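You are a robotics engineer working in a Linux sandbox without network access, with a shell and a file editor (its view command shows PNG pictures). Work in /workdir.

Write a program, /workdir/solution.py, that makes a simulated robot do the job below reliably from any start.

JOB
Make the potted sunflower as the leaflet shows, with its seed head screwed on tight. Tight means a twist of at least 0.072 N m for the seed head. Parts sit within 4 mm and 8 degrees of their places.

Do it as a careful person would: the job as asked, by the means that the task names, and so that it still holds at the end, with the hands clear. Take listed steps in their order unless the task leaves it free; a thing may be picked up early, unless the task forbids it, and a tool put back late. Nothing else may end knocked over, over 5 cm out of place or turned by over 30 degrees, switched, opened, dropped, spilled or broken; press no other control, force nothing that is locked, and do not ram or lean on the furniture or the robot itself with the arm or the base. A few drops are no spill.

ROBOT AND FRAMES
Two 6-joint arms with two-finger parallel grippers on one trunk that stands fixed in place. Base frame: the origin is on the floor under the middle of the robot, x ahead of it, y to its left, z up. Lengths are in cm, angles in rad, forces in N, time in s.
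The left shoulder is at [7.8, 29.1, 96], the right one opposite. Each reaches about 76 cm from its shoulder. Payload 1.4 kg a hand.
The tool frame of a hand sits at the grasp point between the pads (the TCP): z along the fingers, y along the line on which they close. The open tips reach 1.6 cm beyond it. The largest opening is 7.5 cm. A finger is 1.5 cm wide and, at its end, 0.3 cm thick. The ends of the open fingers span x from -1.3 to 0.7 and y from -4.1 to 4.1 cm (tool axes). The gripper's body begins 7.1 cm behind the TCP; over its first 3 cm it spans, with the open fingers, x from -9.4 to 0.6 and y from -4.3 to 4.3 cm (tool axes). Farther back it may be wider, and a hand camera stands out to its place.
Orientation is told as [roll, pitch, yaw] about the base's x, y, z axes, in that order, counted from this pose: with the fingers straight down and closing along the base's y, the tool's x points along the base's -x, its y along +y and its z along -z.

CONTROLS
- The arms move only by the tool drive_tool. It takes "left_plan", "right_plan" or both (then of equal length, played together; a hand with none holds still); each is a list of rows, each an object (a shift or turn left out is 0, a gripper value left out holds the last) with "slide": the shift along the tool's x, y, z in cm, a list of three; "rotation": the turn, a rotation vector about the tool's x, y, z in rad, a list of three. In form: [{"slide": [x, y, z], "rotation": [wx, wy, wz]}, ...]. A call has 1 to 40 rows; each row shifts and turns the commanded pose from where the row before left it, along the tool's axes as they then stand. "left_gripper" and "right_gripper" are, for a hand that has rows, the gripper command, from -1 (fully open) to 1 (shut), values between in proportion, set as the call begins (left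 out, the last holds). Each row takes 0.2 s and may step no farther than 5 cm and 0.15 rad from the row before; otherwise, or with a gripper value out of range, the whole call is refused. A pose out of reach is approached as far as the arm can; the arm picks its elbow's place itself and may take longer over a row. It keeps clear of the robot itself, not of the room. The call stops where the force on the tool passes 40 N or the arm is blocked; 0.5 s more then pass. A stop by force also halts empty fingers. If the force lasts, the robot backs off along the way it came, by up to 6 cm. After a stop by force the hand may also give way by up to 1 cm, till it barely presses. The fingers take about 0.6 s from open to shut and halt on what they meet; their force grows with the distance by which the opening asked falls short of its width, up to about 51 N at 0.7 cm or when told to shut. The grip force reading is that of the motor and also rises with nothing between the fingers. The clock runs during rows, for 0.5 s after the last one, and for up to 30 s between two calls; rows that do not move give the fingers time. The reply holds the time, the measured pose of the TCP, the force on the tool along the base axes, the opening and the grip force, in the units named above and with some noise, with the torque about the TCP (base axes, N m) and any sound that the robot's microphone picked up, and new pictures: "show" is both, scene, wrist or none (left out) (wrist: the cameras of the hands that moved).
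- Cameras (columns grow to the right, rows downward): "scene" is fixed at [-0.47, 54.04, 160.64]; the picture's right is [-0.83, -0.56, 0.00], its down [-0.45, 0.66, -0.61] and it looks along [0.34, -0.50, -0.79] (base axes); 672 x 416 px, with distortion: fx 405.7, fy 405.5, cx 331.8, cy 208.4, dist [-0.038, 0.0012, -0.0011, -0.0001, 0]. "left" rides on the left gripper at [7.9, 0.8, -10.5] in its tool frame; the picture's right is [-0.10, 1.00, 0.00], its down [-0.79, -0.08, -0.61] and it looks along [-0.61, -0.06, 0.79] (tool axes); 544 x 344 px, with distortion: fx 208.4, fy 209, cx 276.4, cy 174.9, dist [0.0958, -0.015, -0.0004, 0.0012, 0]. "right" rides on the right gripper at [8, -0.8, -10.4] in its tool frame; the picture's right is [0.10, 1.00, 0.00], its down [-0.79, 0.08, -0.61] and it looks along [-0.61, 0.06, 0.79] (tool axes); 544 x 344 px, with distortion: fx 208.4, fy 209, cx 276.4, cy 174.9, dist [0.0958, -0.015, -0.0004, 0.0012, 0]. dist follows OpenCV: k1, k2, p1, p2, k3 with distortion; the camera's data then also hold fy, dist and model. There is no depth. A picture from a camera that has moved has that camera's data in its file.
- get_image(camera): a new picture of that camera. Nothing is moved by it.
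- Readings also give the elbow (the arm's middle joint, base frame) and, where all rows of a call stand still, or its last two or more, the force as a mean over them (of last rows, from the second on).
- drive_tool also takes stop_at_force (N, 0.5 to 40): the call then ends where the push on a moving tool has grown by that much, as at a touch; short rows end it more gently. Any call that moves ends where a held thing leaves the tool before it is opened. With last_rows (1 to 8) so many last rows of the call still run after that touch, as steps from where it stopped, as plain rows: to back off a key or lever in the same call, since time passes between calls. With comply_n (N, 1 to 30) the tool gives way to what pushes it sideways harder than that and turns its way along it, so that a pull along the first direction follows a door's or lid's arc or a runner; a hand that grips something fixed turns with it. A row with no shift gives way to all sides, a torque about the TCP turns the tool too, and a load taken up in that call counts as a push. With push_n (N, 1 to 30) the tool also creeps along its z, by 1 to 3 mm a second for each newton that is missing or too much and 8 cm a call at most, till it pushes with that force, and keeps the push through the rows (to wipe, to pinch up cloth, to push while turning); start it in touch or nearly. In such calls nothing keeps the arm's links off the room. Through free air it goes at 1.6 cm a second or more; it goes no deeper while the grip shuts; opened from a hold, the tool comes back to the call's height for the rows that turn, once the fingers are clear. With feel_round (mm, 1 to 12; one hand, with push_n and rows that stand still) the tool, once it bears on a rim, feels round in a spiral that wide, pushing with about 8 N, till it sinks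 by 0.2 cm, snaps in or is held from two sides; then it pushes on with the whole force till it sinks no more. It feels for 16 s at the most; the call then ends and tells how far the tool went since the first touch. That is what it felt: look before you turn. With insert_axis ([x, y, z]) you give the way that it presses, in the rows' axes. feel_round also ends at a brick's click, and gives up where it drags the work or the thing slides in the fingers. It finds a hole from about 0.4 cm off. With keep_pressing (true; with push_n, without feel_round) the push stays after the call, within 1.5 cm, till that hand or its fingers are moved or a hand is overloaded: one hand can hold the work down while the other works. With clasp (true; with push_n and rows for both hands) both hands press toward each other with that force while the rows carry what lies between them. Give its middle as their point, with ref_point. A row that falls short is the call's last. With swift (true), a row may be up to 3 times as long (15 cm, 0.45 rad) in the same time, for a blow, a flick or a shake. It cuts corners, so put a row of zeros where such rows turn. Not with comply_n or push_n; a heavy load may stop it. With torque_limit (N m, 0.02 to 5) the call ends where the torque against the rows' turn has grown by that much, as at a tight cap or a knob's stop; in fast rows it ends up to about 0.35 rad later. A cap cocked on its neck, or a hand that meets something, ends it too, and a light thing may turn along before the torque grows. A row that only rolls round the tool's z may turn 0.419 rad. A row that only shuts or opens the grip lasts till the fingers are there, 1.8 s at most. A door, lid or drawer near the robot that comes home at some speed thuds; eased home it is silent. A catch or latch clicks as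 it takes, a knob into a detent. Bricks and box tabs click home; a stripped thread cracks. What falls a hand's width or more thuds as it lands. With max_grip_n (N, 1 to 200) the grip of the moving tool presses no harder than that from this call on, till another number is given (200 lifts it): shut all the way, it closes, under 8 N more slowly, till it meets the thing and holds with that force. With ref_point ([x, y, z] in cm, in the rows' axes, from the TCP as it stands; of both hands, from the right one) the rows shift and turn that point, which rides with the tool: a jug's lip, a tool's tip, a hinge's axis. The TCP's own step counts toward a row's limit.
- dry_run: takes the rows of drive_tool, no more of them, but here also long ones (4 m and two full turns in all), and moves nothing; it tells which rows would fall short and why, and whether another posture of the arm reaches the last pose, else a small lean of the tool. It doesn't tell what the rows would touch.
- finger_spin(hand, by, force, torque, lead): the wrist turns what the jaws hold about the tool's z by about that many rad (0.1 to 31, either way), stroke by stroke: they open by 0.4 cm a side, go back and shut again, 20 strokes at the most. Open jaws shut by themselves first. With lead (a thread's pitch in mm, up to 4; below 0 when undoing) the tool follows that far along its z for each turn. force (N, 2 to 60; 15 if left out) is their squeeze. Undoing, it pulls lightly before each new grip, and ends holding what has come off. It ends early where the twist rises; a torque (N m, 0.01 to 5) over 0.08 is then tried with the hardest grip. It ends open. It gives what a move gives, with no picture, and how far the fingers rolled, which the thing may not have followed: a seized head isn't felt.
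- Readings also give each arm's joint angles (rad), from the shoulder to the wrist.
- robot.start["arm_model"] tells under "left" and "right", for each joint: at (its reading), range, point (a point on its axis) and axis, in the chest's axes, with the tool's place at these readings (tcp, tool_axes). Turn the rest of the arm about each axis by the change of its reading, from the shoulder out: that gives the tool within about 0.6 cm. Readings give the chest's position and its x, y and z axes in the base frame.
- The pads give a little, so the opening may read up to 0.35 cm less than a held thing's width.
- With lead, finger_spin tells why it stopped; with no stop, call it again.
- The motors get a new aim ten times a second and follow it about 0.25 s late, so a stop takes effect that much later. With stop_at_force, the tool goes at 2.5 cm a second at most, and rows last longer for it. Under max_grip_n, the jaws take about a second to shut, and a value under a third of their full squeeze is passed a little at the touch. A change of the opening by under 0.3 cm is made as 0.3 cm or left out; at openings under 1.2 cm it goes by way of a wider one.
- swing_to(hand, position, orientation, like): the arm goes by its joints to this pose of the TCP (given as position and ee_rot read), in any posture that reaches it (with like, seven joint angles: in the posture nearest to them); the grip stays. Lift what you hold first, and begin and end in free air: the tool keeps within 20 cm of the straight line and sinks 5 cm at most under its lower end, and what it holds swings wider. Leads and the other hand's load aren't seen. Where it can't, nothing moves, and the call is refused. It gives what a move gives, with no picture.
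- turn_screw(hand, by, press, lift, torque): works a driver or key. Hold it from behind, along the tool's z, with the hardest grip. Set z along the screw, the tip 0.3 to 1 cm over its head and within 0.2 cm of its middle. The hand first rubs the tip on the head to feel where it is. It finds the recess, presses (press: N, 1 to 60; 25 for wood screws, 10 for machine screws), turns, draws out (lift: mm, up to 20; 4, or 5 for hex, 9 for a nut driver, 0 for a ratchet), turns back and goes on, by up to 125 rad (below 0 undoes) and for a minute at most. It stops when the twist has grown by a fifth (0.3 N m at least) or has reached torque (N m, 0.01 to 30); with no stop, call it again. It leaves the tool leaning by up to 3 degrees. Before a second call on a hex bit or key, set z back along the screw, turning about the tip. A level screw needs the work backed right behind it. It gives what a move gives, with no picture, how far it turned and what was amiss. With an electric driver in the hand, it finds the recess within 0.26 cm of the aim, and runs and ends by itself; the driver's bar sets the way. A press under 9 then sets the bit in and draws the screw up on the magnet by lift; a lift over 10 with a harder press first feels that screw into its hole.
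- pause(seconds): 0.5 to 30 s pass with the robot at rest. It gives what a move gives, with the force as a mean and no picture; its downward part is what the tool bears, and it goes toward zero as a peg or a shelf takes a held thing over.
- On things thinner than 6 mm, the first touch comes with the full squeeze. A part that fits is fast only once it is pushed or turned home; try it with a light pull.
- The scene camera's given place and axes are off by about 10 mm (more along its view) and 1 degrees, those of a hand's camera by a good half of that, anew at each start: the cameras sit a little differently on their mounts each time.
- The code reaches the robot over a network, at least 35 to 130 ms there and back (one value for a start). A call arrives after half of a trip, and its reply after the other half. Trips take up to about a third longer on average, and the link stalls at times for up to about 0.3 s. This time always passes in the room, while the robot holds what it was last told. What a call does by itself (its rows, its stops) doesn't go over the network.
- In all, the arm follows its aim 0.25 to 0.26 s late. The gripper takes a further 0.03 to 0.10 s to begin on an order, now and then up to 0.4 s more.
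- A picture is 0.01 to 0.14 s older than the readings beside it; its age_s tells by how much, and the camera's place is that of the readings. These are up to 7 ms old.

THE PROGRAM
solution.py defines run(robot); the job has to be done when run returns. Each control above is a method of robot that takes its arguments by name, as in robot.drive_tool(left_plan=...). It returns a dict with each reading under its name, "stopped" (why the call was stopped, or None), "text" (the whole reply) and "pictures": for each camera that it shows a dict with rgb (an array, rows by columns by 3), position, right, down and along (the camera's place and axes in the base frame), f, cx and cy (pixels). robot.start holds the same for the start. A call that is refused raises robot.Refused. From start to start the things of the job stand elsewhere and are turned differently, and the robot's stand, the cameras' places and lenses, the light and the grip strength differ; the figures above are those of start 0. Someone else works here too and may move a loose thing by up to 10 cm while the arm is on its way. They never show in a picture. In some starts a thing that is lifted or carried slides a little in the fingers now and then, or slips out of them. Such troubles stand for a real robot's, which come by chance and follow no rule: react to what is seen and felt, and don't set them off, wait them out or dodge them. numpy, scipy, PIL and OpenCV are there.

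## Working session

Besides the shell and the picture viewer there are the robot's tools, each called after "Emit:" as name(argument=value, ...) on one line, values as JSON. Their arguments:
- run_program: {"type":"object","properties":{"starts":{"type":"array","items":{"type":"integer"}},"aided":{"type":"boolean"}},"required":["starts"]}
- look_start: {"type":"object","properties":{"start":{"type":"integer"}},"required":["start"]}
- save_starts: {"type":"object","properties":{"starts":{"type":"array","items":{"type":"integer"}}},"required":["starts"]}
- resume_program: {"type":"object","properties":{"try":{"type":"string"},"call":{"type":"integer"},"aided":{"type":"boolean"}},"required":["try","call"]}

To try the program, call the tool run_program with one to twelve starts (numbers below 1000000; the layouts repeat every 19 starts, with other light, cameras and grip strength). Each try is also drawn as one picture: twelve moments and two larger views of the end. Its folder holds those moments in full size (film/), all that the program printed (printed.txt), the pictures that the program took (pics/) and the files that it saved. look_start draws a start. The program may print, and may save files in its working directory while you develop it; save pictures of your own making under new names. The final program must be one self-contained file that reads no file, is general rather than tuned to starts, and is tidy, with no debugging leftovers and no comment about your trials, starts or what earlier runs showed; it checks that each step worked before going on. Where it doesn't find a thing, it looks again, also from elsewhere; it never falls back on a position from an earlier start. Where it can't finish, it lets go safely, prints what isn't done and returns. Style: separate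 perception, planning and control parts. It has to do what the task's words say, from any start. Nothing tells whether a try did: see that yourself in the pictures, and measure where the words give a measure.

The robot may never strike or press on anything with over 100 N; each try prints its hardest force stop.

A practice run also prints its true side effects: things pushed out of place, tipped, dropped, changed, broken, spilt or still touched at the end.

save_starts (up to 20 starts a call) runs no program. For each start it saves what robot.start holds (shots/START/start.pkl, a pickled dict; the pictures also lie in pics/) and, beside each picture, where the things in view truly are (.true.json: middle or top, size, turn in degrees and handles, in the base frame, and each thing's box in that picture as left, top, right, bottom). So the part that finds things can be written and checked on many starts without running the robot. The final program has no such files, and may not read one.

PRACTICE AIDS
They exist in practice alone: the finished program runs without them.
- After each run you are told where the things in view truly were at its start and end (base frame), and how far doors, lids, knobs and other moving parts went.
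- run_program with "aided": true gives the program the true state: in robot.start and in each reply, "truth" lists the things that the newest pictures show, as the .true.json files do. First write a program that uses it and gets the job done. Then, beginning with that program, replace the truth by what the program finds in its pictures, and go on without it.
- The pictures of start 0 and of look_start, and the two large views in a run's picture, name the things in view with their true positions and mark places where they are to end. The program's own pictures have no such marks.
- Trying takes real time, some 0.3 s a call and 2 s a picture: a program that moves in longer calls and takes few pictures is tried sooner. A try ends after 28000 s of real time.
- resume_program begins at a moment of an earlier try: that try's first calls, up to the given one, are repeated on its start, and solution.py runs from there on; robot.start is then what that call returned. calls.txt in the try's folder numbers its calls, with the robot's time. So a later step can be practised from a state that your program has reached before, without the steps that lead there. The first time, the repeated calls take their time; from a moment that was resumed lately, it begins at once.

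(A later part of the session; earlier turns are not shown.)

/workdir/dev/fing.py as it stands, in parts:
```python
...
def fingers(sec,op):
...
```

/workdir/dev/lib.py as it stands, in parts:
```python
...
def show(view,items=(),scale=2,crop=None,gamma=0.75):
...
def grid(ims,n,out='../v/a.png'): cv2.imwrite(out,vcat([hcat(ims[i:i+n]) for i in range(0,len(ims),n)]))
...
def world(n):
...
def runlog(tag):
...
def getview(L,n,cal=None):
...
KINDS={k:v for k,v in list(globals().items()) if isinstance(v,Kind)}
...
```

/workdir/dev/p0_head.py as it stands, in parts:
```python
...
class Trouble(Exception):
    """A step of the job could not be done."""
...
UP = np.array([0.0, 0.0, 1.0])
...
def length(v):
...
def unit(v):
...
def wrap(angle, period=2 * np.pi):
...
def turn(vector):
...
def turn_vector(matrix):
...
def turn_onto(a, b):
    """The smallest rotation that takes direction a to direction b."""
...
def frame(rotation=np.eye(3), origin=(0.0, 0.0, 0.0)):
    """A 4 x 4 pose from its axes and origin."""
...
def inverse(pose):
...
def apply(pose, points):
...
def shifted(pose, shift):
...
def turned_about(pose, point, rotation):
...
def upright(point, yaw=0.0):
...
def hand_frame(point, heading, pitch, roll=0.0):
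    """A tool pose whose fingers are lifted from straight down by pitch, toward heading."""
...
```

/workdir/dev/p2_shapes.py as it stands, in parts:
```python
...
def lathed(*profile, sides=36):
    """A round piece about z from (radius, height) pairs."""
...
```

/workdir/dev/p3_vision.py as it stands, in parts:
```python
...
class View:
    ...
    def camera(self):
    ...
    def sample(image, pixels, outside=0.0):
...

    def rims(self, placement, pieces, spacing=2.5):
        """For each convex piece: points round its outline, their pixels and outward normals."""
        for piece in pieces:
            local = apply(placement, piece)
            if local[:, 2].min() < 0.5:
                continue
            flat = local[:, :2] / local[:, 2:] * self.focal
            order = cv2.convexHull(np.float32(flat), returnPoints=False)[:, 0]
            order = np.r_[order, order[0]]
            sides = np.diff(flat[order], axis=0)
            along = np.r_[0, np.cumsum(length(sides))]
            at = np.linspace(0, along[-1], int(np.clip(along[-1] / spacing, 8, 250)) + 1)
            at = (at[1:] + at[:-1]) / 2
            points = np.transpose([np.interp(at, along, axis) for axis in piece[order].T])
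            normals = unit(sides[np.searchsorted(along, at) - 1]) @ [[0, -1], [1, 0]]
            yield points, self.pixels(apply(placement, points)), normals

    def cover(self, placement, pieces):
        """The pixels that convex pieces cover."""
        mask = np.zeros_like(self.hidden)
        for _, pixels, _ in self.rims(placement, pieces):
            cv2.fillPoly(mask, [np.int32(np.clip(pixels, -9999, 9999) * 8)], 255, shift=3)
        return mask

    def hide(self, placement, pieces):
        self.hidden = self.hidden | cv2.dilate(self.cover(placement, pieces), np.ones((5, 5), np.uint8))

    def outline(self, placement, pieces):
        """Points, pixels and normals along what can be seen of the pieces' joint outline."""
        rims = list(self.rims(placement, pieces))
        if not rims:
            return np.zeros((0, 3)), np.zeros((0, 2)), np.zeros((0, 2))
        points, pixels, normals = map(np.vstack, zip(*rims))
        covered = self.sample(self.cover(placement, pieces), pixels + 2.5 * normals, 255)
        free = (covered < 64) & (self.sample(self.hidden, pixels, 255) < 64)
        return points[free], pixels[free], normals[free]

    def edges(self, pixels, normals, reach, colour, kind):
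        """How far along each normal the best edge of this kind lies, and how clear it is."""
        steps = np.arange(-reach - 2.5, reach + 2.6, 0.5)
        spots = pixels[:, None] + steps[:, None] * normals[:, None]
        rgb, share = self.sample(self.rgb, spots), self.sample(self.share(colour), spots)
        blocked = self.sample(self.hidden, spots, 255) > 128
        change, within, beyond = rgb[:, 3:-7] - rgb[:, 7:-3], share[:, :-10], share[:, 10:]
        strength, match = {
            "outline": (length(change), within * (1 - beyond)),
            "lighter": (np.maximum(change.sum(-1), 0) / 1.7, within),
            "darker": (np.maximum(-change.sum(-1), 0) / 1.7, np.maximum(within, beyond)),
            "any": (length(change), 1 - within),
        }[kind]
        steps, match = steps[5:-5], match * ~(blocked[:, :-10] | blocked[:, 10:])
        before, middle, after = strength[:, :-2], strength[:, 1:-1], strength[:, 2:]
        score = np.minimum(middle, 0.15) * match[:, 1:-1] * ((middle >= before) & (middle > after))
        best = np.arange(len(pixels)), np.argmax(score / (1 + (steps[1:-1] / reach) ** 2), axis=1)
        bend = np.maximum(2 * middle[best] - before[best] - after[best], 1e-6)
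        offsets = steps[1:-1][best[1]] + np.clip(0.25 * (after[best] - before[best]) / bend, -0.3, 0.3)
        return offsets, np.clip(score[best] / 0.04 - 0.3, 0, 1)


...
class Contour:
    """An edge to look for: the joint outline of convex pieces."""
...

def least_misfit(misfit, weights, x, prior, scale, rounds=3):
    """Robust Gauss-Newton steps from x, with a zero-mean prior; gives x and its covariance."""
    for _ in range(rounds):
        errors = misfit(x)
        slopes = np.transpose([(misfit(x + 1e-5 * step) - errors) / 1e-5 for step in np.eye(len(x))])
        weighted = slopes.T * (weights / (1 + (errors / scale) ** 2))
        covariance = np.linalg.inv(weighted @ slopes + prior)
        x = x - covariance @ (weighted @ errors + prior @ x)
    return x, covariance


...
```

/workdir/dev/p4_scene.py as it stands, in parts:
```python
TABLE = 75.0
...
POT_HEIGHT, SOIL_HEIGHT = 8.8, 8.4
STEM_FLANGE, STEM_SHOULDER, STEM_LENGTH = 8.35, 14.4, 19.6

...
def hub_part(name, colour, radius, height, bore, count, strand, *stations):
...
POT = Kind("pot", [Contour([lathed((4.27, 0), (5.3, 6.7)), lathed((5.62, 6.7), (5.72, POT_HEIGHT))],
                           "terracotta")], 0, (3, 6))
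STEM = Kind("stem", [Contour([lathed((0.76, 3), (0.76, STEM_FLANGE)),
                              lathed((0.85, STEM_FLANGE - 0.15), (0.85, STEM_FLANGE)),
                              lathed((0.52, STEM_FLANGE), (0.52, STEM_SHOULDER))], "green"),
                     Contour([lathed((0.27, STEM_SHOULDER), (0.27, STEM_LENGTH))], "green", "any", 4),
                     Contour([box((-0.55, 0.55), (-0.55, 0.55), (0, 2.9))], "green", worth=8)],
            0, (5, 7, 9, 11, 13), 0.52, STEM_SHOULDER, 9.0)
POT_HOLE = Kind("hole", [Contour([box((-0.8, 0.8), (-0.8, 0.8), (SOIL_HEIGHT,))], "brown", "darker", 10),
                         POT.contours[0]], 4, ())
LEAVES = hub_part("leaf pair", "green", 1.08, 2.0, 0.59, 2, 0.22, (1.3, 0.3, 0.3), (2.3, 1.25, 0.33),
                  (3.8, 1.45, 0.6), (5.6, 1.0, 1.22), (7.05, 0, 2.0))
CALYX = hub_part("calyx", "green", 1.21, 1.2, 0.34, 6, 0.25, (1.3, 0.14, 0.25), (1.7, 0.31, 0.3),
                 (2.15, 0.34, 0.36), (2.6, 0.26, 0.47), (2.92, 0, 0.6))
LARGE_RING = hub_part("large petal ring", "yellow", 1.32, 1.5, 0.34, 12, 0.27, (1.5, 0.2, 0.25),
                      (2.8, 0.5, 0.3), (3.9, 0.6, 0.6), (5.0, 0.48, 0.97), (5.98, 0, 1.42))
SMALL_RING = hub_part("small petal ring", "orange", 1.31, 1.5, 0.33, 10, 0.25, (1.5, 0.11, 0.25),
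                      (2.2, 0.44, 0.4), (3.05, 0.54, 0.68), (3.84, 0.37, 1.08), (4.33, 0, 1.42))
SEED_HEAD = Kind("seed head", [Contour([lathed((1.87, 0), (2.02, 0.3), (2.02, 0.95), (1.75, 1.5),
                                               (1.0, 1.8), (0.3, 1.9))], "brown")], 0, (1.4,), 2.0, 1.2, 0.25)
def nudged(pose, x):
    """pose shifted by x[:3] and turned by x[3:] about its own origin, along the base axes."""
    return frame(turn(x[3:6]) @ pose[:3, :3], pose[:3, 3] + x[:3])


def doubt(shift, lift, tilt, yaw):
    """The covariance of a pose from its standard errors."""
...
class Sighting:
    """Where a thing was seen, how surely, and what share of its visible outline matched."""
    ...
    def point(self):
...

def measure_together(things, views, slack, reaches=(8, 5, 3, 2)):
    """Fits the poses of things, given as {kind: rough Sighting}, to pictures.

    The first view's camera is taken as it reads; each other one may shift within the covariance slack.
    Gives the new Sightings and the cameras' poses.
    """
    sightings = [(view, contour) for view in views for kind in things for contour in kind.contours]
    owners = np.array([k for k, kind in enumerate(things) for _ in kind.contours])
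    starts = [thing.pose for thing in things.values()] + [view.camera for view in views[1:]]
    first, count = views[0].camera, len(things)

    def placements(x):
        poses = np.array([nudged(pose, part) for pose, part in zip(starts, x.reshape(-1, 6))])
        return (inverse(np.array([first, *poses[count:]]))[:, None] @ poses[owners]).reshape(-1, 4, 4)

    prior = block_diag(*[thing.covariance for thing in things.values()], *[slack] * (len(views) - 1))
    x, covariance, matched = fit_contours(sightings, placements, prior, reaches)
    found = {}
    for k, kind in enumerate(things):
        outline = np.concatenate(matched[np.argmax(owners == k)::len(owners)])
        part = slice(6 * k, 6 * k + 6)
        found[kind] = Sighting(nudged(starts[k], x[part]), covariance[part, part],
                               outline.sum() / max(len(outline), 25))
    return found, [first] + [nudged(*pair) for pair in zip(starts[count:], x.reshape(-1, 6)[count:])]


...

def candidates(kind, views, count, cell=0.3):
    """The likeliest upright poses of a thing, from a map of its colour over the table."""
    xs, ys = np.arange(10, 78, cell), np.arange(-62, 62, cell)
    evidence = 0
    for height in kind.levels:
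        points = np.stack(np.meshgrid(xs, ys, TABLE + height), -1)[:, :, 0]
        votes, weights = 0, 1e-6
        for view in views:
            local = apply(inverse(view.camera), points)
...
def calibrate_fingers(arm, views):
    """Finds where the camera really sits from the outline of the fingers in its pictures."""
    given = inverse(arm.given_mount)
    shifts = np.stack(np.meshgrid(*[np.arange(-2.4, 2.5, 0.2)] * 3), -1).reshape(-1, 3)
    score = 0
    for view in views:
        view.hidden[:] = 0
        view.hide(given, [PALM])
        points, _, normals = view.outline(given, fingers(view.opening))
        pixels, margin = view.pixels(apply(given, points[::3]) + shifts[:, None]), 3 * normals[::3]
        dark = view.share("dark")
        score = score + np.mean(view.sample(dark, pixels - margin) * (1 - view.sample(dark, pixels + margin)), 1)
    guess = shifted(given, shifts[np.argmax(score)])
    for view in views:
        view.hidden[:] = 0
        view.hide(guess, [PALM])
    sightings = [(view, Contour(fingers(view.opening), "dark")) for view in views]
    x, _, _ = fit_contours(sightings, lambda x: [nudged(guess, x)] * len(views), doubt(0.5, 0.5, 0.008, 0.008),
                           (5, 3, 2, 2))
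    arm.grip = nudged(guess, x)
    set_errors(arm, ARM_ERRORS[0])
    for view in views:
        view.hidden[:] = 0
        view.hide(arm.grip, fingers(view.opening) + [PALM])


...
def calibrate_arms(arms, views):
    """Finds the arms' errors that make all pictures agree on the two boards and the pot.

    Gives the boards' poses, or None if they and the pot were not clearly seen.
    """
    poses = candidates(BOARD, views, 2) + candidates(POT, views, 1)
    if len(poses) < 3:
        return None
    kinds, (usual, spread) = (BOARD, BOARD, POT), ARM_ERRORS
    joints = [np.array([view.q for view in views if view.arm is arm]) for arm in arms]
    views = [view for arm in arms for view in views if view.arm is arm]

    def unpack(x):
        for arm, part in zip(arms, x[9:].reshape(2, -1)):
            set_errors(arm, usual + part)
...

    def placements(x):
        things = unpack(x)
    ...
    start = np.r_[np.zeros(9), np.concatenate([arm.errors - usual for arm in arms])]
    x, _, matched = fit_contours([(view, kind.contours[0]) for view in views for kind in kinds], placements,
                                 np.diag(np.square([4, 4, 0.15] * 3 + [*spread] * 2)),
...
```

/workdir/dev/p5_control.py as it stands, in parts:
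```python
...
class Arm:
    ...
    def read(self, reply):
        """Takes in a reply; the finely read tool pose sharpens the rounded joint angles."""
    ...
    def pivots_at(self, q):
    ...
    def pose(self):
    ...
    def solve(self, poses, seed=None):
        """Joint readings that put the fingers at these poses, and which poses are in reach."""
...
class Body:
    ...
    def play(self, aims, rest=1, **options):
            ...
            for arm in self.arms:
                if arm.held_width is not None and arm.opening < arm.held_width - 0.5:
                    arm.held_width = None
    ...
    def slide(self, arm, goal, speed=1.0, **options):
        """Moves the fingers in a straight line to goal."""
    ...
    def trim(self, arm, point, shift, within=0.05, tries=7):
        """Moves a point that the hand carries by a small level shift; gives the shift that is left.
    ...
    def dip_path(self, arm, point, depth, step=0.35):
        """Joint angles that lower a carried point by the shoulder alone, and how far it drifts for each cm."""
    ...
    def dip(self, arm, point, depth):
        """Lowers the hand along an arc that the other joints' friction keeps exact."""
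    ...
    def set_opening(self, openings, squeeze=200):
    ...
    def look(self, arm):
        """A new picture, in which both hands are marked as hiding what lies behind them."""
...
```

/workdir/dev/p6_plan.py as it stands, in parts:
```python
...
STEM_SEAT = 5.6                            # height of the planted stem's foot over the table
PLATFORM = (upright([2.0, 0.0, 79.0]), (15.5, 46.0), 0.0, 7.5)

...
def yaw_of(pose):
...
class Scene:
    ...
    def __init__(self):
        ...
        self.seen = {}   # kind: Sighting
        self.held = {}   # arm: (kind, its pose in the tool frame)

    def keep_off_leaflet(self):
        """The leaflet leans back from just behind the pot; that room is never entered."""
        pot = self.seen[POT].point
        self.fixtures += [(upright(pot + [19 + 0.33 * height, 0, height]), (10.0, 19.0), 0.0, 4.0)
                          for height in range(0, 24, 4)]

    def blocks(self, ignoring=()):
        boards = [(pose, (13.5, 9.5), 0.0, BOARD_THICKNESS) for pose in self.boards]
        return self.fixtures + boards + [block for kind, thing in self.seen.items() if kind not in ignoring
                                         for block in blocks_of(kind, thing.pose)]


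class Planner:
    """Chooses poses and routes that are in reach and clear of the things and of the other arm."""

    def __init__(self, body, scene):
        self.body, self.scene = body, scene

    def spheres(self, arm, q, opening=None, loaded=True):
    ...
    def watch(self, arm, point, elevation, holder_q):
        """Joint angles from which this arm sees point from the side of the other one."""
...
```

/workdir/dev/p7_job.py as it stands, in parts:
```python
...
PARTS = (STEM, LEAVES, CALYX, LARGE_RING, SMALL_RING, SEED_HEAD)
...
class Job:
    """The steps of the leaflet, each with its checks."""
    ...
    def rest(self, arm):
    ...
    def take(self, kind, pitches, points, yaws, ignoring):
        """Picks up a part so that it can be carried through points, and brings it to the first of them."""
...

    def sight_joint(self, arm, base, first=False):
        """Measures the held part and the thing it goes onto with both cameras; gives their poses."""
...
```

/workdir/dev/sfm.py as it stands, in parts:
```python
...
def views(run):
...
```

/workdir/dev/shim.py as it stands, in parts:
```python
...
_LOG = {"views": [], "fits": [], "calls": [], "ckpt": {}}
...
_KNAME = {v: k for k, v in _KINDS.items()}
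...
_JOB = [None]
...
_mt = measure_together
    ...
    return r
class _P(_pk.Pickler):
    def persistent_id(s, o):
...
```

View /workdir/v/a.png

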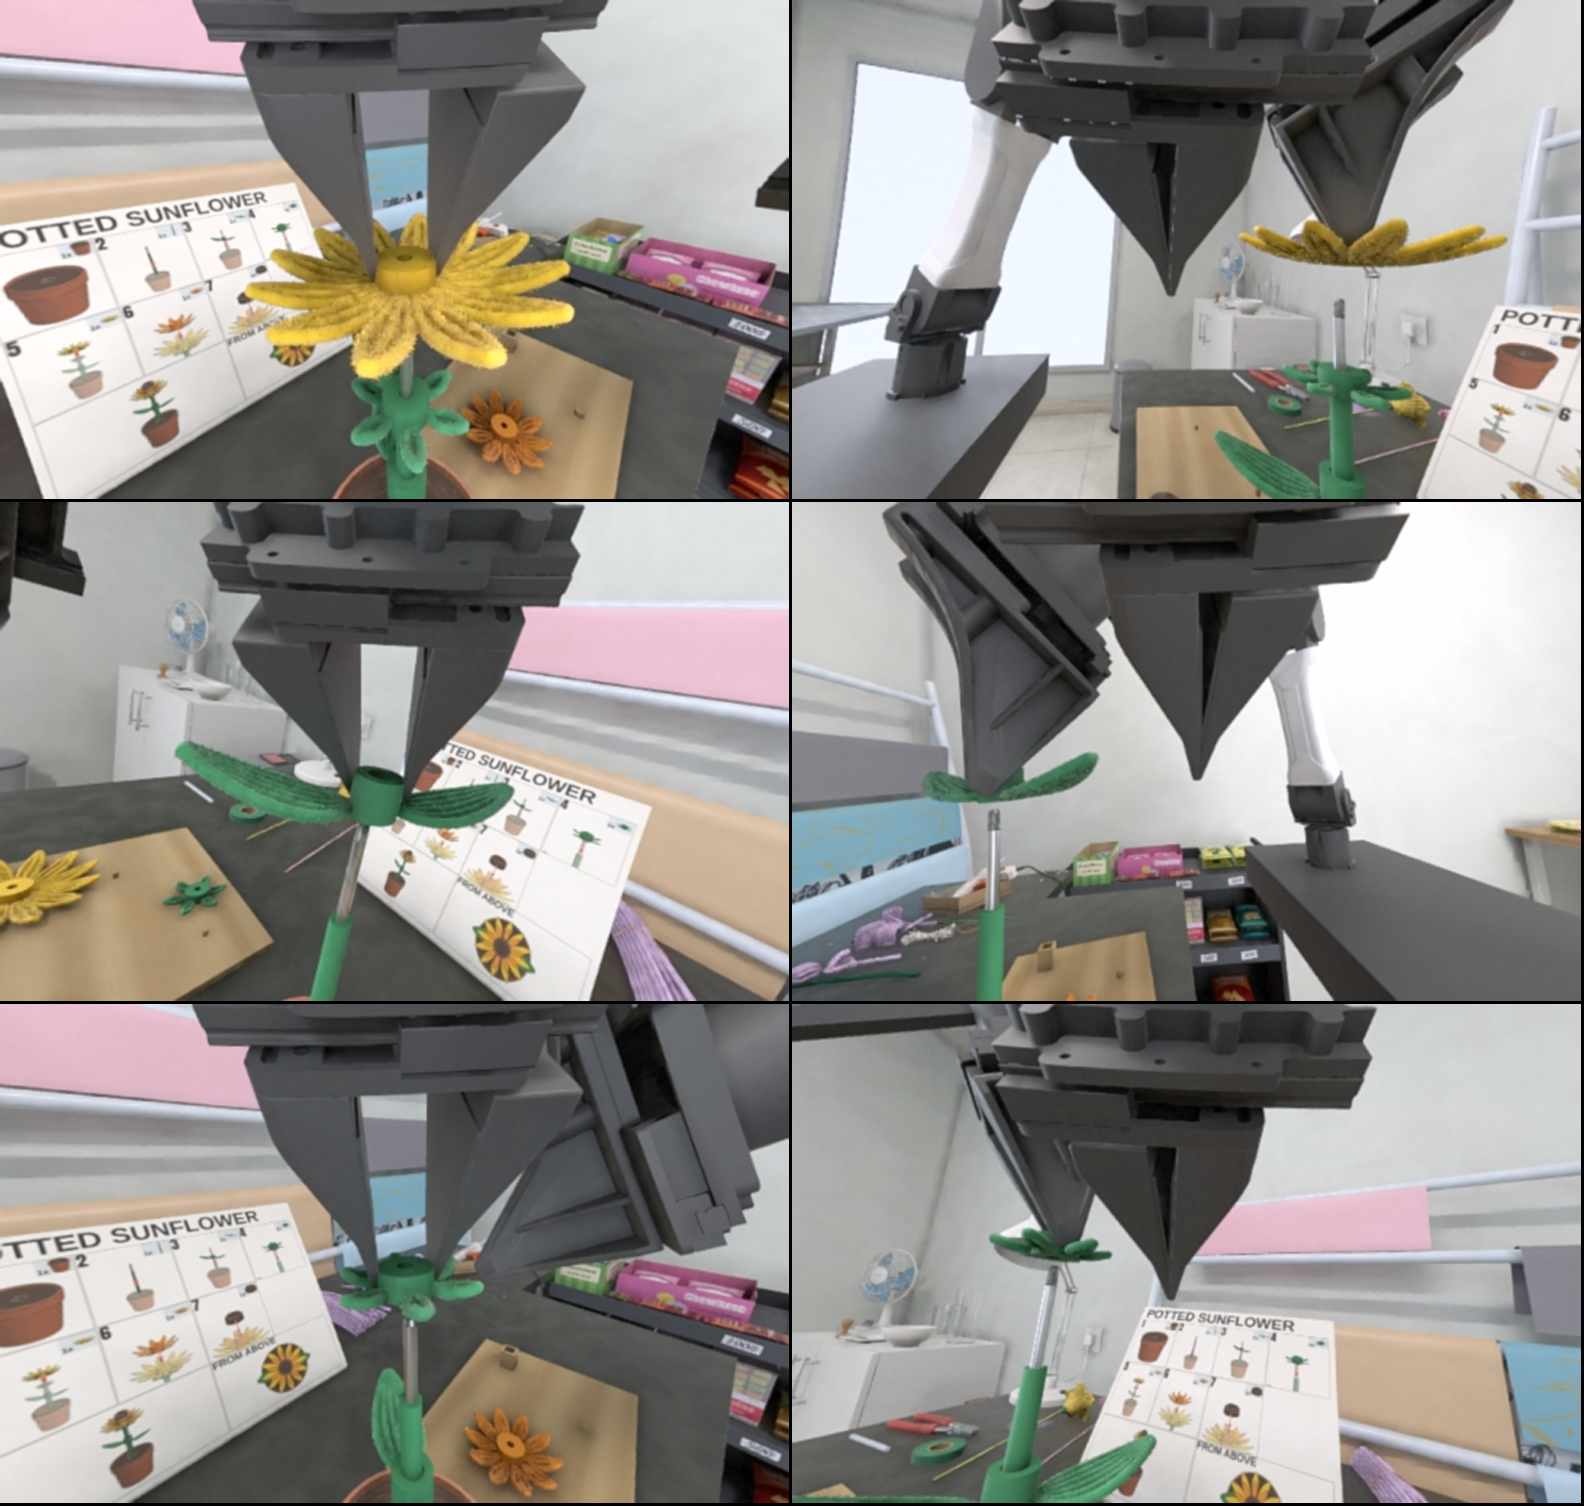

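```bash
cd /workdir/dev; mkdir -p bak1; cp p*.py shim.py lib.py bak1/; python3 - <<'E'
s=open('p3_vision.py').read()
a=s.index('    def rims(self'); b=s.index('    def edges(self')
s=s[:a]+'''    def rims(self, placement, pieces, spacing=2.5):
        """For each convex piece: points round its outline, their pixels and outward normals."""
        rims = []
        for piece in pieces:
            local = apply(placement, piece)
            if local[:, 2].min() < 0.5:
                continue
            flat = local[:, :2] / local[:, 2:] * self.focal
            order = cv2.convexHull(np.float32(flat), returnPoints=False)[:, 0]
            order = np.r_[order, order[0]]
            sides = np.diff(flat[order], axis=0)
            along = np.r_[0, np.cumsum(length(sides))]
            at = np.linspace(0, along[-1], int(np.clip(along[-1] / spacing, 8, 250)) + 1)
            at = (at[1:] + at[:-1]) / 2
            points = np.transpose([np.interp(at, along, axis) for axis in piece[order].T])
            normals = unit(sides[np.searchsorted(along, at) - 1]) @ [[0, -1], [1, 0]]
            rims.append((points, self.pixels(apply(placement, points)), normals))
        return rims

    def cover(self, placement, rims):
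        """For each pixel, one over the distance of the nearest piece that covers it; else 0."""
        image = np.zeros(self.hidden.shape, np.float32)
        nearness = [1 / length(apply(placement, points.mean(0))) for points, _, _ in rims]
        for k in np.argsort(nearness):
            cv2.fillPoly(image, [np.int32(np.clip(rims[k][1], -9999, 9999) * 8)], nearness[k], shift=3)
        return image

    def hide(self, placement, pieces):
        cover = cv2.dilate(self.cover(placement, self.rims(placement, pieces)), np.ones((5, 5), np.uint8))
        self.hidden = self.hidden | np.uint8(255 * (cover > 0))

    def outline(self, placement, pieces):
        """Points, pixels and normals along the pieces' joint outline, and what the pieces cover."""
        rims = self.rims(placement, pieces)
        cover = self.cover(placement, rims)
        if not rims:
            return np.zeros((0, 3)), np.zeros((0, 2)), np.zeros((0, 2)), cover
        points, pixels, normals = map(np.vstack, zip(*rims))
        covered = self.sample(np.sign(cover), pixels + 2.5 * normals, 1.0)
        free = (covered < 0.25) & (self.sample(self.hidden, pixels, 255) < 64)
        return points[free], pixels[free], normals[free], cover

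'''+s[b:]
a=s.index('def least_misfit')
s=s[:a]+'''def match_edges(sightings, placed, reach):
    """For each contour of each thing: the points that nothing hides, and the edges found near them."""
    outlines = [[view.outline(placement, contour.pieces) for contour in contours]
                for (view, contours), placement in zip(sightings, placed)]
    for index, ((view, contours), placement) in enumerate(zip(sightings, placed)):
        others = [outlines[k][0][3] for k, (same, _) in enumerate(sightings) if same is view and k != index]
        screen = cv2.dilate(np.max(others, 0), np.ones((3, 3), np.uint8)) if others else 0 * outlines[index][0][3]
        for contour, (points, pixels, normals, _) in zip(contours, outlines[index]):
            if len(points):
                local = apply(placement, points)
                free = view.sample(screen, pixels) * (length(local) + 0.3) < 1
                offsets, clear = view.edges(pixels, normals, reach, contour.colour, contour.kind)
                slopes = np.sum((view.pixels(local[:, None] + 1e-4 * np.eye(3)) - pixels[:, None])
                                * normals[:, None], -1) / 1e-4
                yield index, contour, points[free], slopes[free], offsets[free], clear[free]


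def fit_contours(sightings, placements, covariance, reaches, start=0.0):
    """Finds the x that lays contours on the pictures' edges, with a prior about zero.

    sightings are (view, contours) pairs, whose first contour is the thing's solid body, and
    placements(x) gives each thing's pose in its camera.  Gives x, its covariance and, for each
    sighting, how well each visible point of the body's outline lies on an edge.
    """
    x, prior = start + np.zeros(len(covariance)), np.linalg.inv(covariance)
    for reach in reaches:
        placed = placements(x)
        changes = np.array([placements(x + 1e-5 * step) - placed for step in np.eye(len(x))]) / 1e-5
        rows = [np.zeros((0, len(x) + 4))]
        for index, contour, points, slopes, offsets, clear in match_edges(sightings, placed, reach):
            moves = changes[:, index, :3] @ np.c_[points, np.ones(len(points))].T
            weight = 4 * clear * contour.worth / max(len(clear), 2 * contour.worth)
            owner = np.full(len(clear), index if contour is sightings[index][1][0] else -1)
            rows.append(np.c_[offsets, weight, clear, owner, np.sum(moves * slopes.T, 1).T])
        rows = np.vstack(rows)
        (offsets, weight, clear, owner), slopes, step = rows[:, :4].T, rows[:, 4:], np.zeros(len(x))
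        for _ in range(2):
            weighted = slopes.T * weight / (1 + ((slopes @ step - offsets) / max(0.7, reach / 3)) ** 2)
            covariance = np.linalg.inv(weighted @ slopes + prior)
            step = covariance @ (weighted @ offsets - prior @ x)
        x = x + step
    matched = clear * (np.abs(slopes @ step - offsets) < 1.3)
    return x, covariance, [matched[owner == index] for index in range(len(sightings))]
'''
open('p3_vision.py','w').write(s)

s=open('p4_scene.py').read()
a=s.index('def measure_together'); b=s.index('def candidates')
s=s[:a]+'''def measure_together(things, cameras, reaches, riders=()):
    """Fits the poses of things and cameras to pictures.

    things is {kind: rough Sighting} and cameras {view: covariance of its pose}.  riders are pairs
    of a thing and the thing or view that carries it; its covariance is then about its carrier.
    Gives the new Sightings and {view: its camera's pose}.
    """
    keys, count = [*things, *cameras], len(things)
    starts = [thing.pose for thing in things.values()] + [view.camera for view in cameras]
    links = np.eye(6 * len(keys)).reshape(len(keys), 6, len(keys), 6)
    for rider, carrier in [map(keys.index, pair) for pair in riders]:
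        links[rider, :, carrier] = np.eye(6)
        links[rider, :3, carrier, 3:] = np.cross(np.eye(3), (starts[rider] - starts[carrier])[:3, 3]).T
    links = links.reshape(6 * len(keys), -1)
    prior = links @ block_diag(*[thing.covariance for thing in things.values()], *cameras.values()) @ links.T

    def poses_for(x):
        return nudged(np.array(starts), x.reshape(-1, 6))

    def placements(x):
        poses = poses_for(x)
        return (inverse(poses[count:])[:, None] @ poses[:count]).reshape(-1, 4, 4)

    x, covariance, matched = fit_contours([(view, kind.contours) for view in cameras for kind in things],
                                          placements, prior, reaches)
    poses, found = poses_for(x), {}
    for k, kind in enumerate(things):
        outline, part = np.concatenate(matched[k::count]), slice(6 * k, 6 * k + 6)
        found[kind] = Sighting(poses[k], covariance[part, part], outline.sum() / max(len(outline), 25))
    return found, dict(zip(cameras, poses[count:]))


def measure(kind, views, guess, covariance, reaches=(8, 5, 3, 2)):
    """Fits one thing's pose to pictures, of which the first is taken as it reads."""
    cameras = {view: doubt(0.15, 0.1, 0.003, 0.003) * (1e-4 if view is views[0] else 1) for view in views}
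    return measure_together({kind: Sighting(guess, covariance)}, cameras, reaches)[0][kind]


'''+s[b:]
s=s.replace('''    """pose shifted by x[:3] and turned by x[3:] about its own origin, along the base axes."""
    return frame(turn(x[3:6]) @ pose[:3, :3], pose[:3, 3] + x[:3])
''','''    """Poses shifted by x[:3] and turned by x[3:] about their own origins, along the base axes."""
    moved = pose.copy()
    moved[..., :3, :3] = turn(x[..., 3:]) @ pose[..., :3, :3]
    moved[..., :3, 3] += x[..., :3]
    return moved
''')
s=s.replace("points, _, normals = view.outline(given","points, _, normals, _ = view.outline(given")
s=s.replace('''sightings = [(view, Contour(fingers(view.opening), "dark")) for view in views]
    x, _, _ = fit_contours(sightings, lambda x: [nudged(guess, x)] * len(views), doubt(0.5, 0.5, 0.008, 0.008),
                           (5, 3, 2, 2))''','''sightings = [(view, [Contour(fingers(view.opening), "dark")]) for view in views]
    x, _, _ = fit_contours(sightings, lambda x: np.array([nudged(guess, x)] * len(views)),
                           doubt(0.5, 0.5, 0.008, 0.008), (5, 3, 2, 2))''')
s=s.replace("[(view, kind.contours[0]) for view in views for kind in kinds]","[(view, kind.contours) for view in views for kind in kinds]")
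s=s.replace("8.35, 14.4, 19.6","8.5, 14.5, 19.6")
open('p4_scene.py','w').write(s)
E
cat > t.py <<'E'
from lib import *
L=runlog('016_start0')
P=[v for v in L['views']]
f0=[f for f in L['fits'] if 'POT_HOLE' in f['found'] and f['at']<30]
pot=max([f['found']['POT_HOLE'] for f in f0],key=lambda t:t[2])[0]; print(pot)
def plant(ns,parts,held=None):
    V=[getview(L,n) for n in ns]
    for v in V: v.arm.drift=np.eye(4)
    st=upright([*pot[:2,3],80.6],yaw_of(pot))
    things={POT:Sighting(upright([*pot[:2,3],75]),doubt(.1,.02,.002,.001)),STEM:Sighting(st,doubt(.1,.03,.02,.01))}
    riders=[]
    for k,s,yaw in parts:
        things[k]=Sighting(upright(apply(st,s*UP),yaw),doubt(.04,.3,.02,.1)); riders.append((k,STEM))
    if held:
        name,h=V[0].log['held'][V[0].arm.name]; k=KINDS[name]
        things[k]=Sighting(V[0].arm.pose@h,doubt(.15,.15,.04,.04)); riders.append((k,V[0]))
    t=time.time(); F,C=measure_together(things,{v:doubt(.5,.3,.01,.01) for v in V},(14,10,7,4,3,2,2),riders)
    print(ns,'%.2f s'%(time.time()-t))
    for k,s in F.items(): print('  ',k.name,s.point.round(2),s.pose[:2,2].round(3),'yaw %.2f'%yaw_of(s.pose),'%.2f'%s.support,apply(inverse(F[STEM].pose),s.point).round(2))
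    for v in V: print('   cam',(C[v]-v.camera)[:3,3].round(2),turn_vector(C[v][:3,:3]@v.camera[:3,:3].T).round(3))
    ims=[]
    for v in V:
        it=[]
        for (k,s),col in zip(F.items(),((255,255,0),(255,0,255),(0,0,255),(0,255,255),(255,0,0),(255,255,255))):
            for c in k.contours: it.append((v.outline(inverse(C[v])@s.pose,c.pieces)[1],col))
        c=v.pixels(apply(inverse(C[v])@F[STEM].pose,15*UP)); ims.append(show(v,it,2.6,(c[0]-75,c[1]-110,c[0]+75,c[1]+110)))
    return ims
yl=yaw_of([f for f in L['fits'] if f['at']==123][0]['found']['LEAVES'][0]); yc=yaw_of([f for f in L['fits'] if f['at']==166][0]['found']['CALYX'][0])
ims=plant((63,64),[])+plant((92,93),[],1)+plant((159,160),[(LEAVES,8.5,yl)],1)+plant((232,233),[(LEAVES,8.5,yl),(CALYX,14.5,yc)],1)
grid(ims,4)
E
python3 t.py
```

```text
[[ 0.243 -0.97  -0.001 40.575]
 [ 0.97   0.243  0.001  1.583]
 [-0.001 -0.001  1.    74.923]
 [ 0.     0.     0.     1.   ]]
(63, 64) 0.10 s
   pot [40.56  1.57 74.99] [-0.001  0.   ] yaw -0.00 0.90 [-0.03  0.05 -5.62]
   stem [40.59  1.6  80.62] [-0.004  0.002] yaw 1.33 0.89 [-0.  0.  0.]
   cam [-0.17  0.12  0.13] [0.003 0.007 0.   ]
   cam [ 0.14 -0.19  0.34] [ 0.005  0.008 -0.002]
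(92, 93) 0.09 s
   pot [40.58  1.58 75.  ] [0. 0.] yaw 0.00 0.00 [-0.01  0.03 -5.6 ]
   stem [40.56  1.6  80.6 ] [-0.007  0.003] yaw 1.33 0.91 [0. 0. 0.]
   leaf pair [ 40.31   1.71 100.76] [-0.007 -0.013] yaw 2.60 0.82 [ 0.01  0.11 20.16]
   cam [ 0.12 -0.03  0.21] [ 0.005  0.002 -0.004]
   cam [ 0.16 -0.46 -0.3 ] [-0.    -0.002  0.002]
(159, 160) 0.16 s
   pot [40.55  1.58 75.  ] [-0.  0.] yaw 0.00 0.92 [-0.09  0.04 -5.6 ]
   stem [40.59  1.6  80.6 ] [-0.005 -0.01 ] yaw 1.33 0.63 [0. 0. 0.]
   leaf pair [40.55  1.54 89.16] [-0.014 -0.009] yaw 2.58 0.88 [ 0.02 -0.    8.56]
   calyx [ 40.6    1.62 100.76] [-0.     0.028] yaw 0.46 0.92 [ 0.23 -0.06 20.16]
   cam [ 0.11 -0.02 -0.17] [-0.004 -0.009 -0.005]
   cam [ 0.18 -0.23  0.33] [0.007 0.005 0.003]
(232, 233) 0.26 s
   pot [40.54  1.6  75.  ] [-0.  0.] yaw 0.00 0.81 [-0.05  0.07 -5.6 ]
   stem [40.6   1.58 80.6 ] [-0.005 -0.008] yaw 1.32 0.59 [0. 0. 0.]
   leaf pair [40.54  1.53 88.94] [ 0.011 -0.028] yaw 2.61 0.86 [0.01 0.02 8.34]
   calyx [40.56  1.49 95.11] [-0.006  0.001] yaw 0.45 0.71 [ 0.03 -0.03 14.51]
   large petal ring [ 40.54   1.49 103.45] [-0.004  0.027] yaw -0.89 0.84 [ 0.1  -0.03 22.85]
   cam [ 0.06 -0.06 -0.15] [-0.001 -0.008 -0.008]
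   cam [ 0.3  -0.36  0.38] [0.003 0.001 0.004]
```

View /workdir/v/a.png

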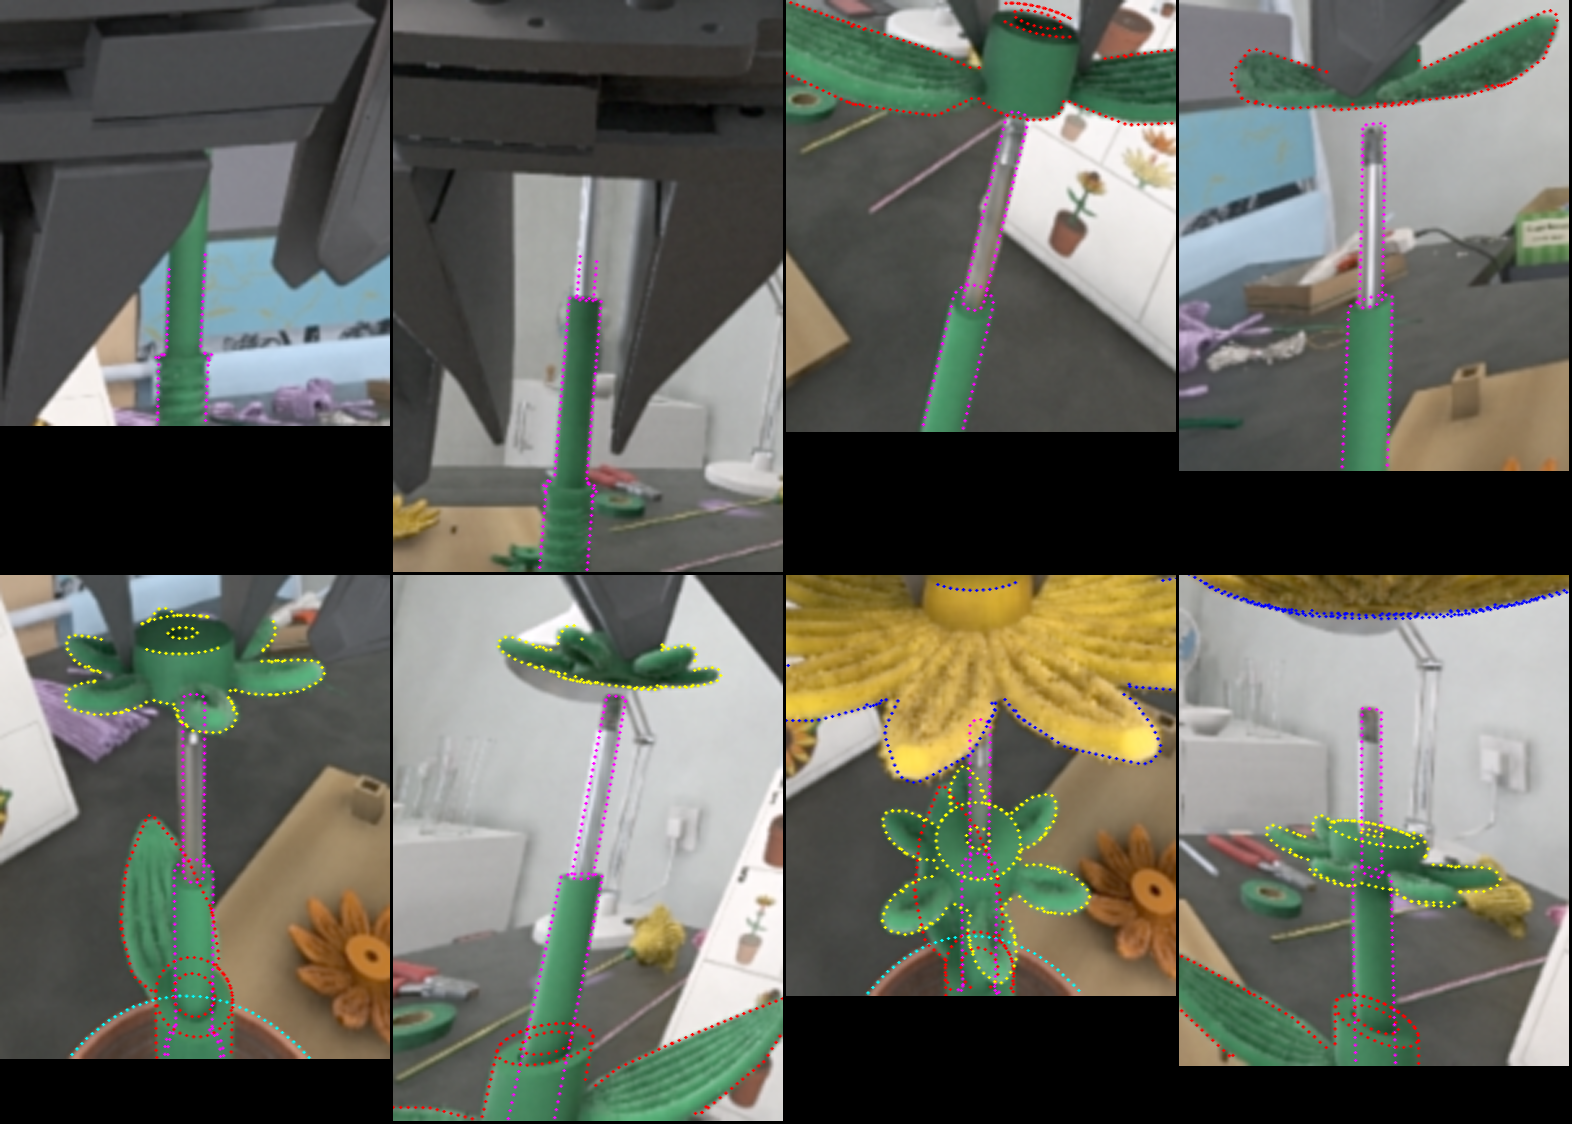

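```bash
cd /workdir/dev; cat > t.py <<'E'
from lib import *
b,sc,pl=world(0); a=b.right
print(a.chain.low,a.chain.high,a.pivots_at(a.q))
for z in (100.3,101.2,103):
  for p in (0,0.1,0.2,0.3,0.4,0.5,0.6):
    rs=np.arange(20,58,1.0)
    P=np.array([hand_frame([a.base[0]+r,a.base[1],z],0.,p) for r in rs])
    q,ok=a.solve(P,np.array([0,0.5,1.4,1.0,1.57,0]))
    print(z,p,rs[ok][[0,-1]] if ok.any() else None)
for r in (42,45,48):
  for p in (0.3,0.4,0.5,0.6,0.7):
    hs=np.arange(-2,2.01,0.05)
    P=np.array([hand_frame([a.base[0]+r,a.base[1],100.9],h,p) for h in hs])
    q,ok=a.solve(P,np.array([0,0.5,1.4,1.0,1.57,0]))
    print(r,p,hs[ok][[0,-1]] if ok.any() else None, ok.sum())
E
python3 t.py
```

```text
[-2.583 -1.536  0.035 -1.536  0.035 -2.059] [3.019 2.059 3.054 1.536 3.107 2.059] [[  5.984 -30.011  91.9  ]
 [  7.984 -30.006  95.99 ]
 [ -0.654 -30.008 120.937]
 [ 23.99  -30.005 126.317]
 [ 29.976 -30.004 120.445]
 [ 27.272 -30.009 115.891]]
100.3 0 [20. 32.]
100.3 0.1 [20. 38.]
100.3 0.2 [20. 43.]
100.3 0.3 [20. 47.]
100.3 0.4 [20. 50.]
100.3 0.5 [20. 53.]
100.3 0.6 [20. 56.]
101.2 0 [20. 30.]
101.2 0.1 [20. 37.]
101.2 0.2 [20. 42.]
101.2 0.3 [20. 46.]
101.2 0.4 [20. 49.]
101.2 0.5 [20. 52.]
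101.2 0.6 [20. 55.]
103 0 None
103 0.1 [20. 33.]
103 0.2 [20. 39.]
103 0.3 [20. 44.]
103 0.4 [20. 48.]
103 0.5 [20. 51.]
103 0.6 [20. 54.]
42 0.3 [-1.1  1.1] 45
42 0.4 [-1.2  1.2] 49
42 0.5 [-1.25  1.25] 51
42 0.6 [-1.3  1.3] 53
42 0.7 [-1.3  1.3] 53
45 0.3 [-0.7  0.7] 29
45 0.4 [-1.  1.] 41
45 0.5 [-1.15  1.15] 47
45 0.6 [-1.2  1.2] 49
45 0.7 [-1.25  1.25] 51
48 0.3 None 0
48 0.4 [-0.7  0.7] 29
48 0.5 [-0.95  0.95] 39
48 0.6 [-1.1  1.1] 45
48 0.7 [-1.15  1.15] 47
```

```bash
cd /workdir/dev; python3 - <<'E'
s=open('p4_scene.py').read()
s=s.replace('LEAVES = hub_part("leaf pair", "green", 1.08, 2.0,','LEAVES = hub_part("leaf pair", "green", 1.08, 1.85,')
s=s.replace('lathed((0.27, STEM_SHOULDER), (0.27, STEM_LENGTH))','lathed((0.255, STEM_SHOULDER), (0.255, STEM_LENGTH))')
open('p4_scene.py','w').write(s)
s=open('p6_plan.py').read()
s=s.replace('''        self.held = {}   # arm: (kind, its pose in the tool frame)
''','''        self.held = {}   # arm: (kind, its pose in the tool frame)
        self.built = []  # the parts that are in their places

    def plant(self, pot, touched):
        """Guesses for the pot and the parts in it, and who rides on whom; a touch may have moved them."""
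        stand = upright([*self.seen[POT].point[:2], TABLE], yaw_of(self.seen[POT].pose))
        things, riders = {pot: Sighting(stand, doubt(0.08, 0.02, 0.002, 0.02))}, []
        for kind in self.built:
            if kind is STEM:
                pose = frame(self.seen[STEM].pose[:3, :3], stand[:3, 3] + STEM_SEAT * UP)
                things[STEM] = Sighting(pose, doubt(0.08, 0.03, 0.025 if touched else 0.008, 0.01))
                continue
            on_stem = inverse(self.seen[STEM].pose) @ self.seen[kind].pose
            if touched:
                on_stem = upright(on_stem[2, 3] * UP, yaw_of(on_stem))
            things[kind] = Sighting(things[STEM].pose @ on_stem,
                                    doubt(0.04, 0.15, 0.025, 0.15) if touched else doubt(0.02, 0.04, 0.01, 0.03))
            riders.append((kind, STEM))
        return things, riders
''')
s=s.replace('''PLATFORM =''','''SEATS = {LEAVES: STEM_FLANGE, CALYX: STEM_SHOULDER, LARGE_RING: STEM_SHOULDER + 1.2,
         SMALL_RING: STEM_SHOULDER + 2.7, SEED_HEAD: STEM_SHOULDER + 4.2}  # heights on the stem
PLATFORM =''')
open('p6_plan.py','w').write(s)

s=open('p7_job.py').read()
a=s.index('    def sight_joint')
s=s[:a]+'''    def sight(self, touched=True, pot=POT):
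        """Measures the plant and what is held with both cameras, and corrects both arms by it."""
        scene = self.scene
        views = {arm: self.body.look(arm) for arm in self.body.arms}
        things, riders = scene.plant(pot, touched)
        for arm, (kind, held) in scene.held.items():
            things[kind] = Sighting(arm.pose @ held, doubt(0.15, 0.15, 0.04, 0.04))
            riders.append((kind, views[arm]))
        slack = doubt(0.5, 0.3, 0.01, 0.01) if touched else doubt(0.2, 0.15, 0.005, 0.005)
        found, cameras = measure_together(things, {view: slack for view in views.values()},
                                          (16, 11, 7, 4, 3, 2, 2) if touched else (7, 4, 3, 2, 2), riders)
        for arm, view in views.items():
            arm.drift = cameras[view] @ inverse(view.camera) @ arm.drift
        for arm, (kind, _) in scene.held.items():
            scene.held[arm] = kind, inverse(arm.pose) @ found.pop(kind).pose
        found[POT] = found.pop(pot)
        scene.seen.update(found)

    def carried(self, arm):
        return arm.pose @ self.scene.held[arm][1]

    def line_up(self, arm, base, height, gap, within):
        """Brings the held part onto the axis of base, gap above this height on it."""
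        for attempt in range(10):
            self.sight(attempt == 0, POT_HOLE if base is POT else POT)
            part, mate = self.carried(arm), self.scene.seen[base].pose
            entry = apply(mate, height * UP)
            rise = part[2, 3] - entry[2]
            drift = self.body.dip_path(arm, part[:3, 3], gap)[1] * (base is STEM)
            miss = entry - drift * rise + (gap - rise) * UP + rise * UP - part[:3, 3] + (rise - gap) * drift * (abs(rise - gap) > 0.6 * gap) - (gap - rise) * UP * 0
            miss = entry + gap * UP - drift * min(rise, 1.6 * gap) - part[:3, 3]
            twist = wrap(yaw_of(mate) - yaw_of(part), np.pi / 2) if base is POT else 0.0
            swing = turn(UP * twist) @ turn_onto(part[:3, 2], mate[:3, 2])
            print("line", self.body.robot.n, miss, turn_vector(swing).round(3))
            if length(miss[:2]) > 0.4 or abs(miss[2]) > 0.6 * gap or length(turn_vector(swing)) > 0.04:
                self.body.slide(arm, shifted(turned_about(arm.pose, part[:3, 3], swing), miss), 0.5)
            elif length(miss[:2]) > within:
                self.body.trim(arm, part[:3, 3], miss, 0.7 * within)
            else:
                return rise
        raise Trouble("the part could not be lined up")

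    def on(self, arm, base):
        """Where the held part is in the frame of base."""
        return apply(inverse(self.scene.seen[base].pose), self.carried(arm)[:3, 3])

    def lower(self, arm, base, height):
        shift = apply(self.scene.seen[base].pose, height * UP) - self.carried(arm)[:3, 3]
        self.body.slide(arm, shifted(arm.pose, shift), 0.3, free=False)

    def release(self, arm, pose):
        kind, _ = self.scene.held.pop(arm)
        self.scene.seen[kind] = Sighting(pose, doubt(0.3, 0.3, 0.03, 0.03))
        self.scene.built.append(kind)
        self.body.set_opening({arm: 2 * kind.radius + 1.6})
        self.body.slide(arm, arm.pose @ frame(origin=[0, 0, -4.5]), 0.6)
        self.sight()
        stem = self.scene.seen[STEM].pose
        print("check", kind.name, apply(inverse(stem), self.scene.seen[kind].point), stem[:3, 2].round(3),
              np.array([self.scene.seen[k].support for k in (POT, *self.scene.built)]))
        for arm in self.body.arms:
            self.rest(arm)
        self.body.set_opening({arm: 0.0 for arm in self.body.arms})

    def plant_stem(self):
        pot = self.scene.seen[POT]
        yaws = yaw_of(pot.pose) + np.arange(4) * np.pi / 2
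        points = [pot.point + (SOIL_HEIGHT + 2) * UP, pot.point + STEM_SEAT * UP]
        arm = self.take(STEM, (0.9,), points, yaws, [])
        self.watch(arm, pot.point + (SOIL_HEIGHT + 1) * UP, 0.5)
        self.line_up(arm, POT, SOIL_HEIGHT, 0.7, 0.15)
        for height in (SOIL_HEIGHT - 1.2, STEM_SEAT - 0.3):
            self.lower(arm, POT, height)
            self.sight()
            print("stem", height, self.on(arm, POT), self.carried(arm)[:3, 2], arm.force)
        self.release(arm, self.carried(arm))

    def enter(self, arm, height, depth, within):
        """Sets the held part's bore over this step of the stem."""
        for attempt in range(4):
            rise = self.line_up(arm, STEM, height, 0.5, within)
            self.body.dip(arm, self.carried(arm)[:3, 3], rise + depth)
            self.sight()
            place = self.on(arm, STEM)
            print("dip", height, place, self.scene.seen[STEM].pose[:3, 2].round(3), arm.force)
            if place[2] < height - 0.3 or self.scene.held[arm][0] is SEED_HEAD:
                return
            self.body.dip(arm, self.carried(arm)[:3, 3], -0.7)
        raise Trouble("the part would not go onto the stem")

    def bring(self, kind, pitches):
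        stem = self.scene.seen[STEM].pose
        points = apply(stem, np.outer([STEM_LENGTH + 2, max(SEATS[kind], 10)], UP))
        arm = self.take(kind, pitches, points, np.arange(0, 6.28, 0.15), PARTS)
        self.watch(arm, apply(stem, STEM_LENGTH * UP), 0.1)
        return arm

    def thread_on(self, kind):
        arm = self.bring(kind, (0.5, 0.6, 0.7))
        self.enter(arm, STEM_LENGTH, 0.8, 0.15 if kind is LEAVES else 0.045)
        if kind is LEAVES:
            self.lower(arm, STEM, STEM_SHOULDER + 0.6)
            self.enter(arm, STEM_SHOULDER, 0.8, 0.045)
        self.lower(arm, STEM, max(SEATS[kind] + 0.1, 10.3))
        self.sight()
        print("low", self.on(arm, STEM), self.scene.seen[STEM].pose[:3, 2].round(3), arm.force)
        self.release(arm, self.scene.seen[STEM].pose @ upright(SEATS[kind] * UP, yaw_of(self.carried(arm)) - yaw_of(self.scene.seen[STEM].pose)))

    def set_head(self):
        arm = self.bring(SEED_HEAD, (0.5, 0.6))
        self.enter(arm, STEM_LENGTH, 0.5, 0.045)

    def steps(self):
        return [self.survey, self.fetch_pot, self.find_hole, self.plant_stem] + [
            lambda kind=kind: self.thread_on(kind) for kind in PARTS[1:-1]] + [self.set_head]


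def run(robot):
    for step in Job(robot).steps():
        step()
'''
s='\n'.join(l for l in s.split('\n') if '(gap - rise) * UP * 0' not in l)
open('p7_job.py','w').write(s)
s=open('p5_control.py').read()
s=s.replace('''                if arm.held_width is not None and arm.opening < arm.held_width - 0.5:''','''                if arm.held_width is not None and (arm.opening < arm.held_width - 0.4
                                                   or "left the tool" in reply["text"]):''')
open('p5_control.py','w').write(s)
s=open('shim.py').read()
a=s.index('def measure_together'); b=s.index('class _P(')
s=s[:a]+'''def measure_together(things, cameras, reaches, riders=()):
    r = _mt(things, cameras, reaches, riders)
    d = lambda T: {_KNAME.get(x, x.name): (y.pose.copy(), y.covariance.copy(), y.support) for x, y in T.items()}
    nm = lambda x: _KNAME[x] if isinstance(x, Kind) else x.n
    _LOG["fits"].append(dict(things=d(things), views=[v.n for v in cameras], slack=list(cameras.values()), reaches=reaches, riders=[(nm(a), nm(b)) for a, b in riders],
                             found=d(r[0]), cameras=[v.camera for v in cameras], cams=list(r[1].values()), at=_JOB[0].body.robot.n))
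    return r
'''+s[b:]
open('shim.py','w').write(s)
E
python3 build.py
```

```text
1445 lines
```

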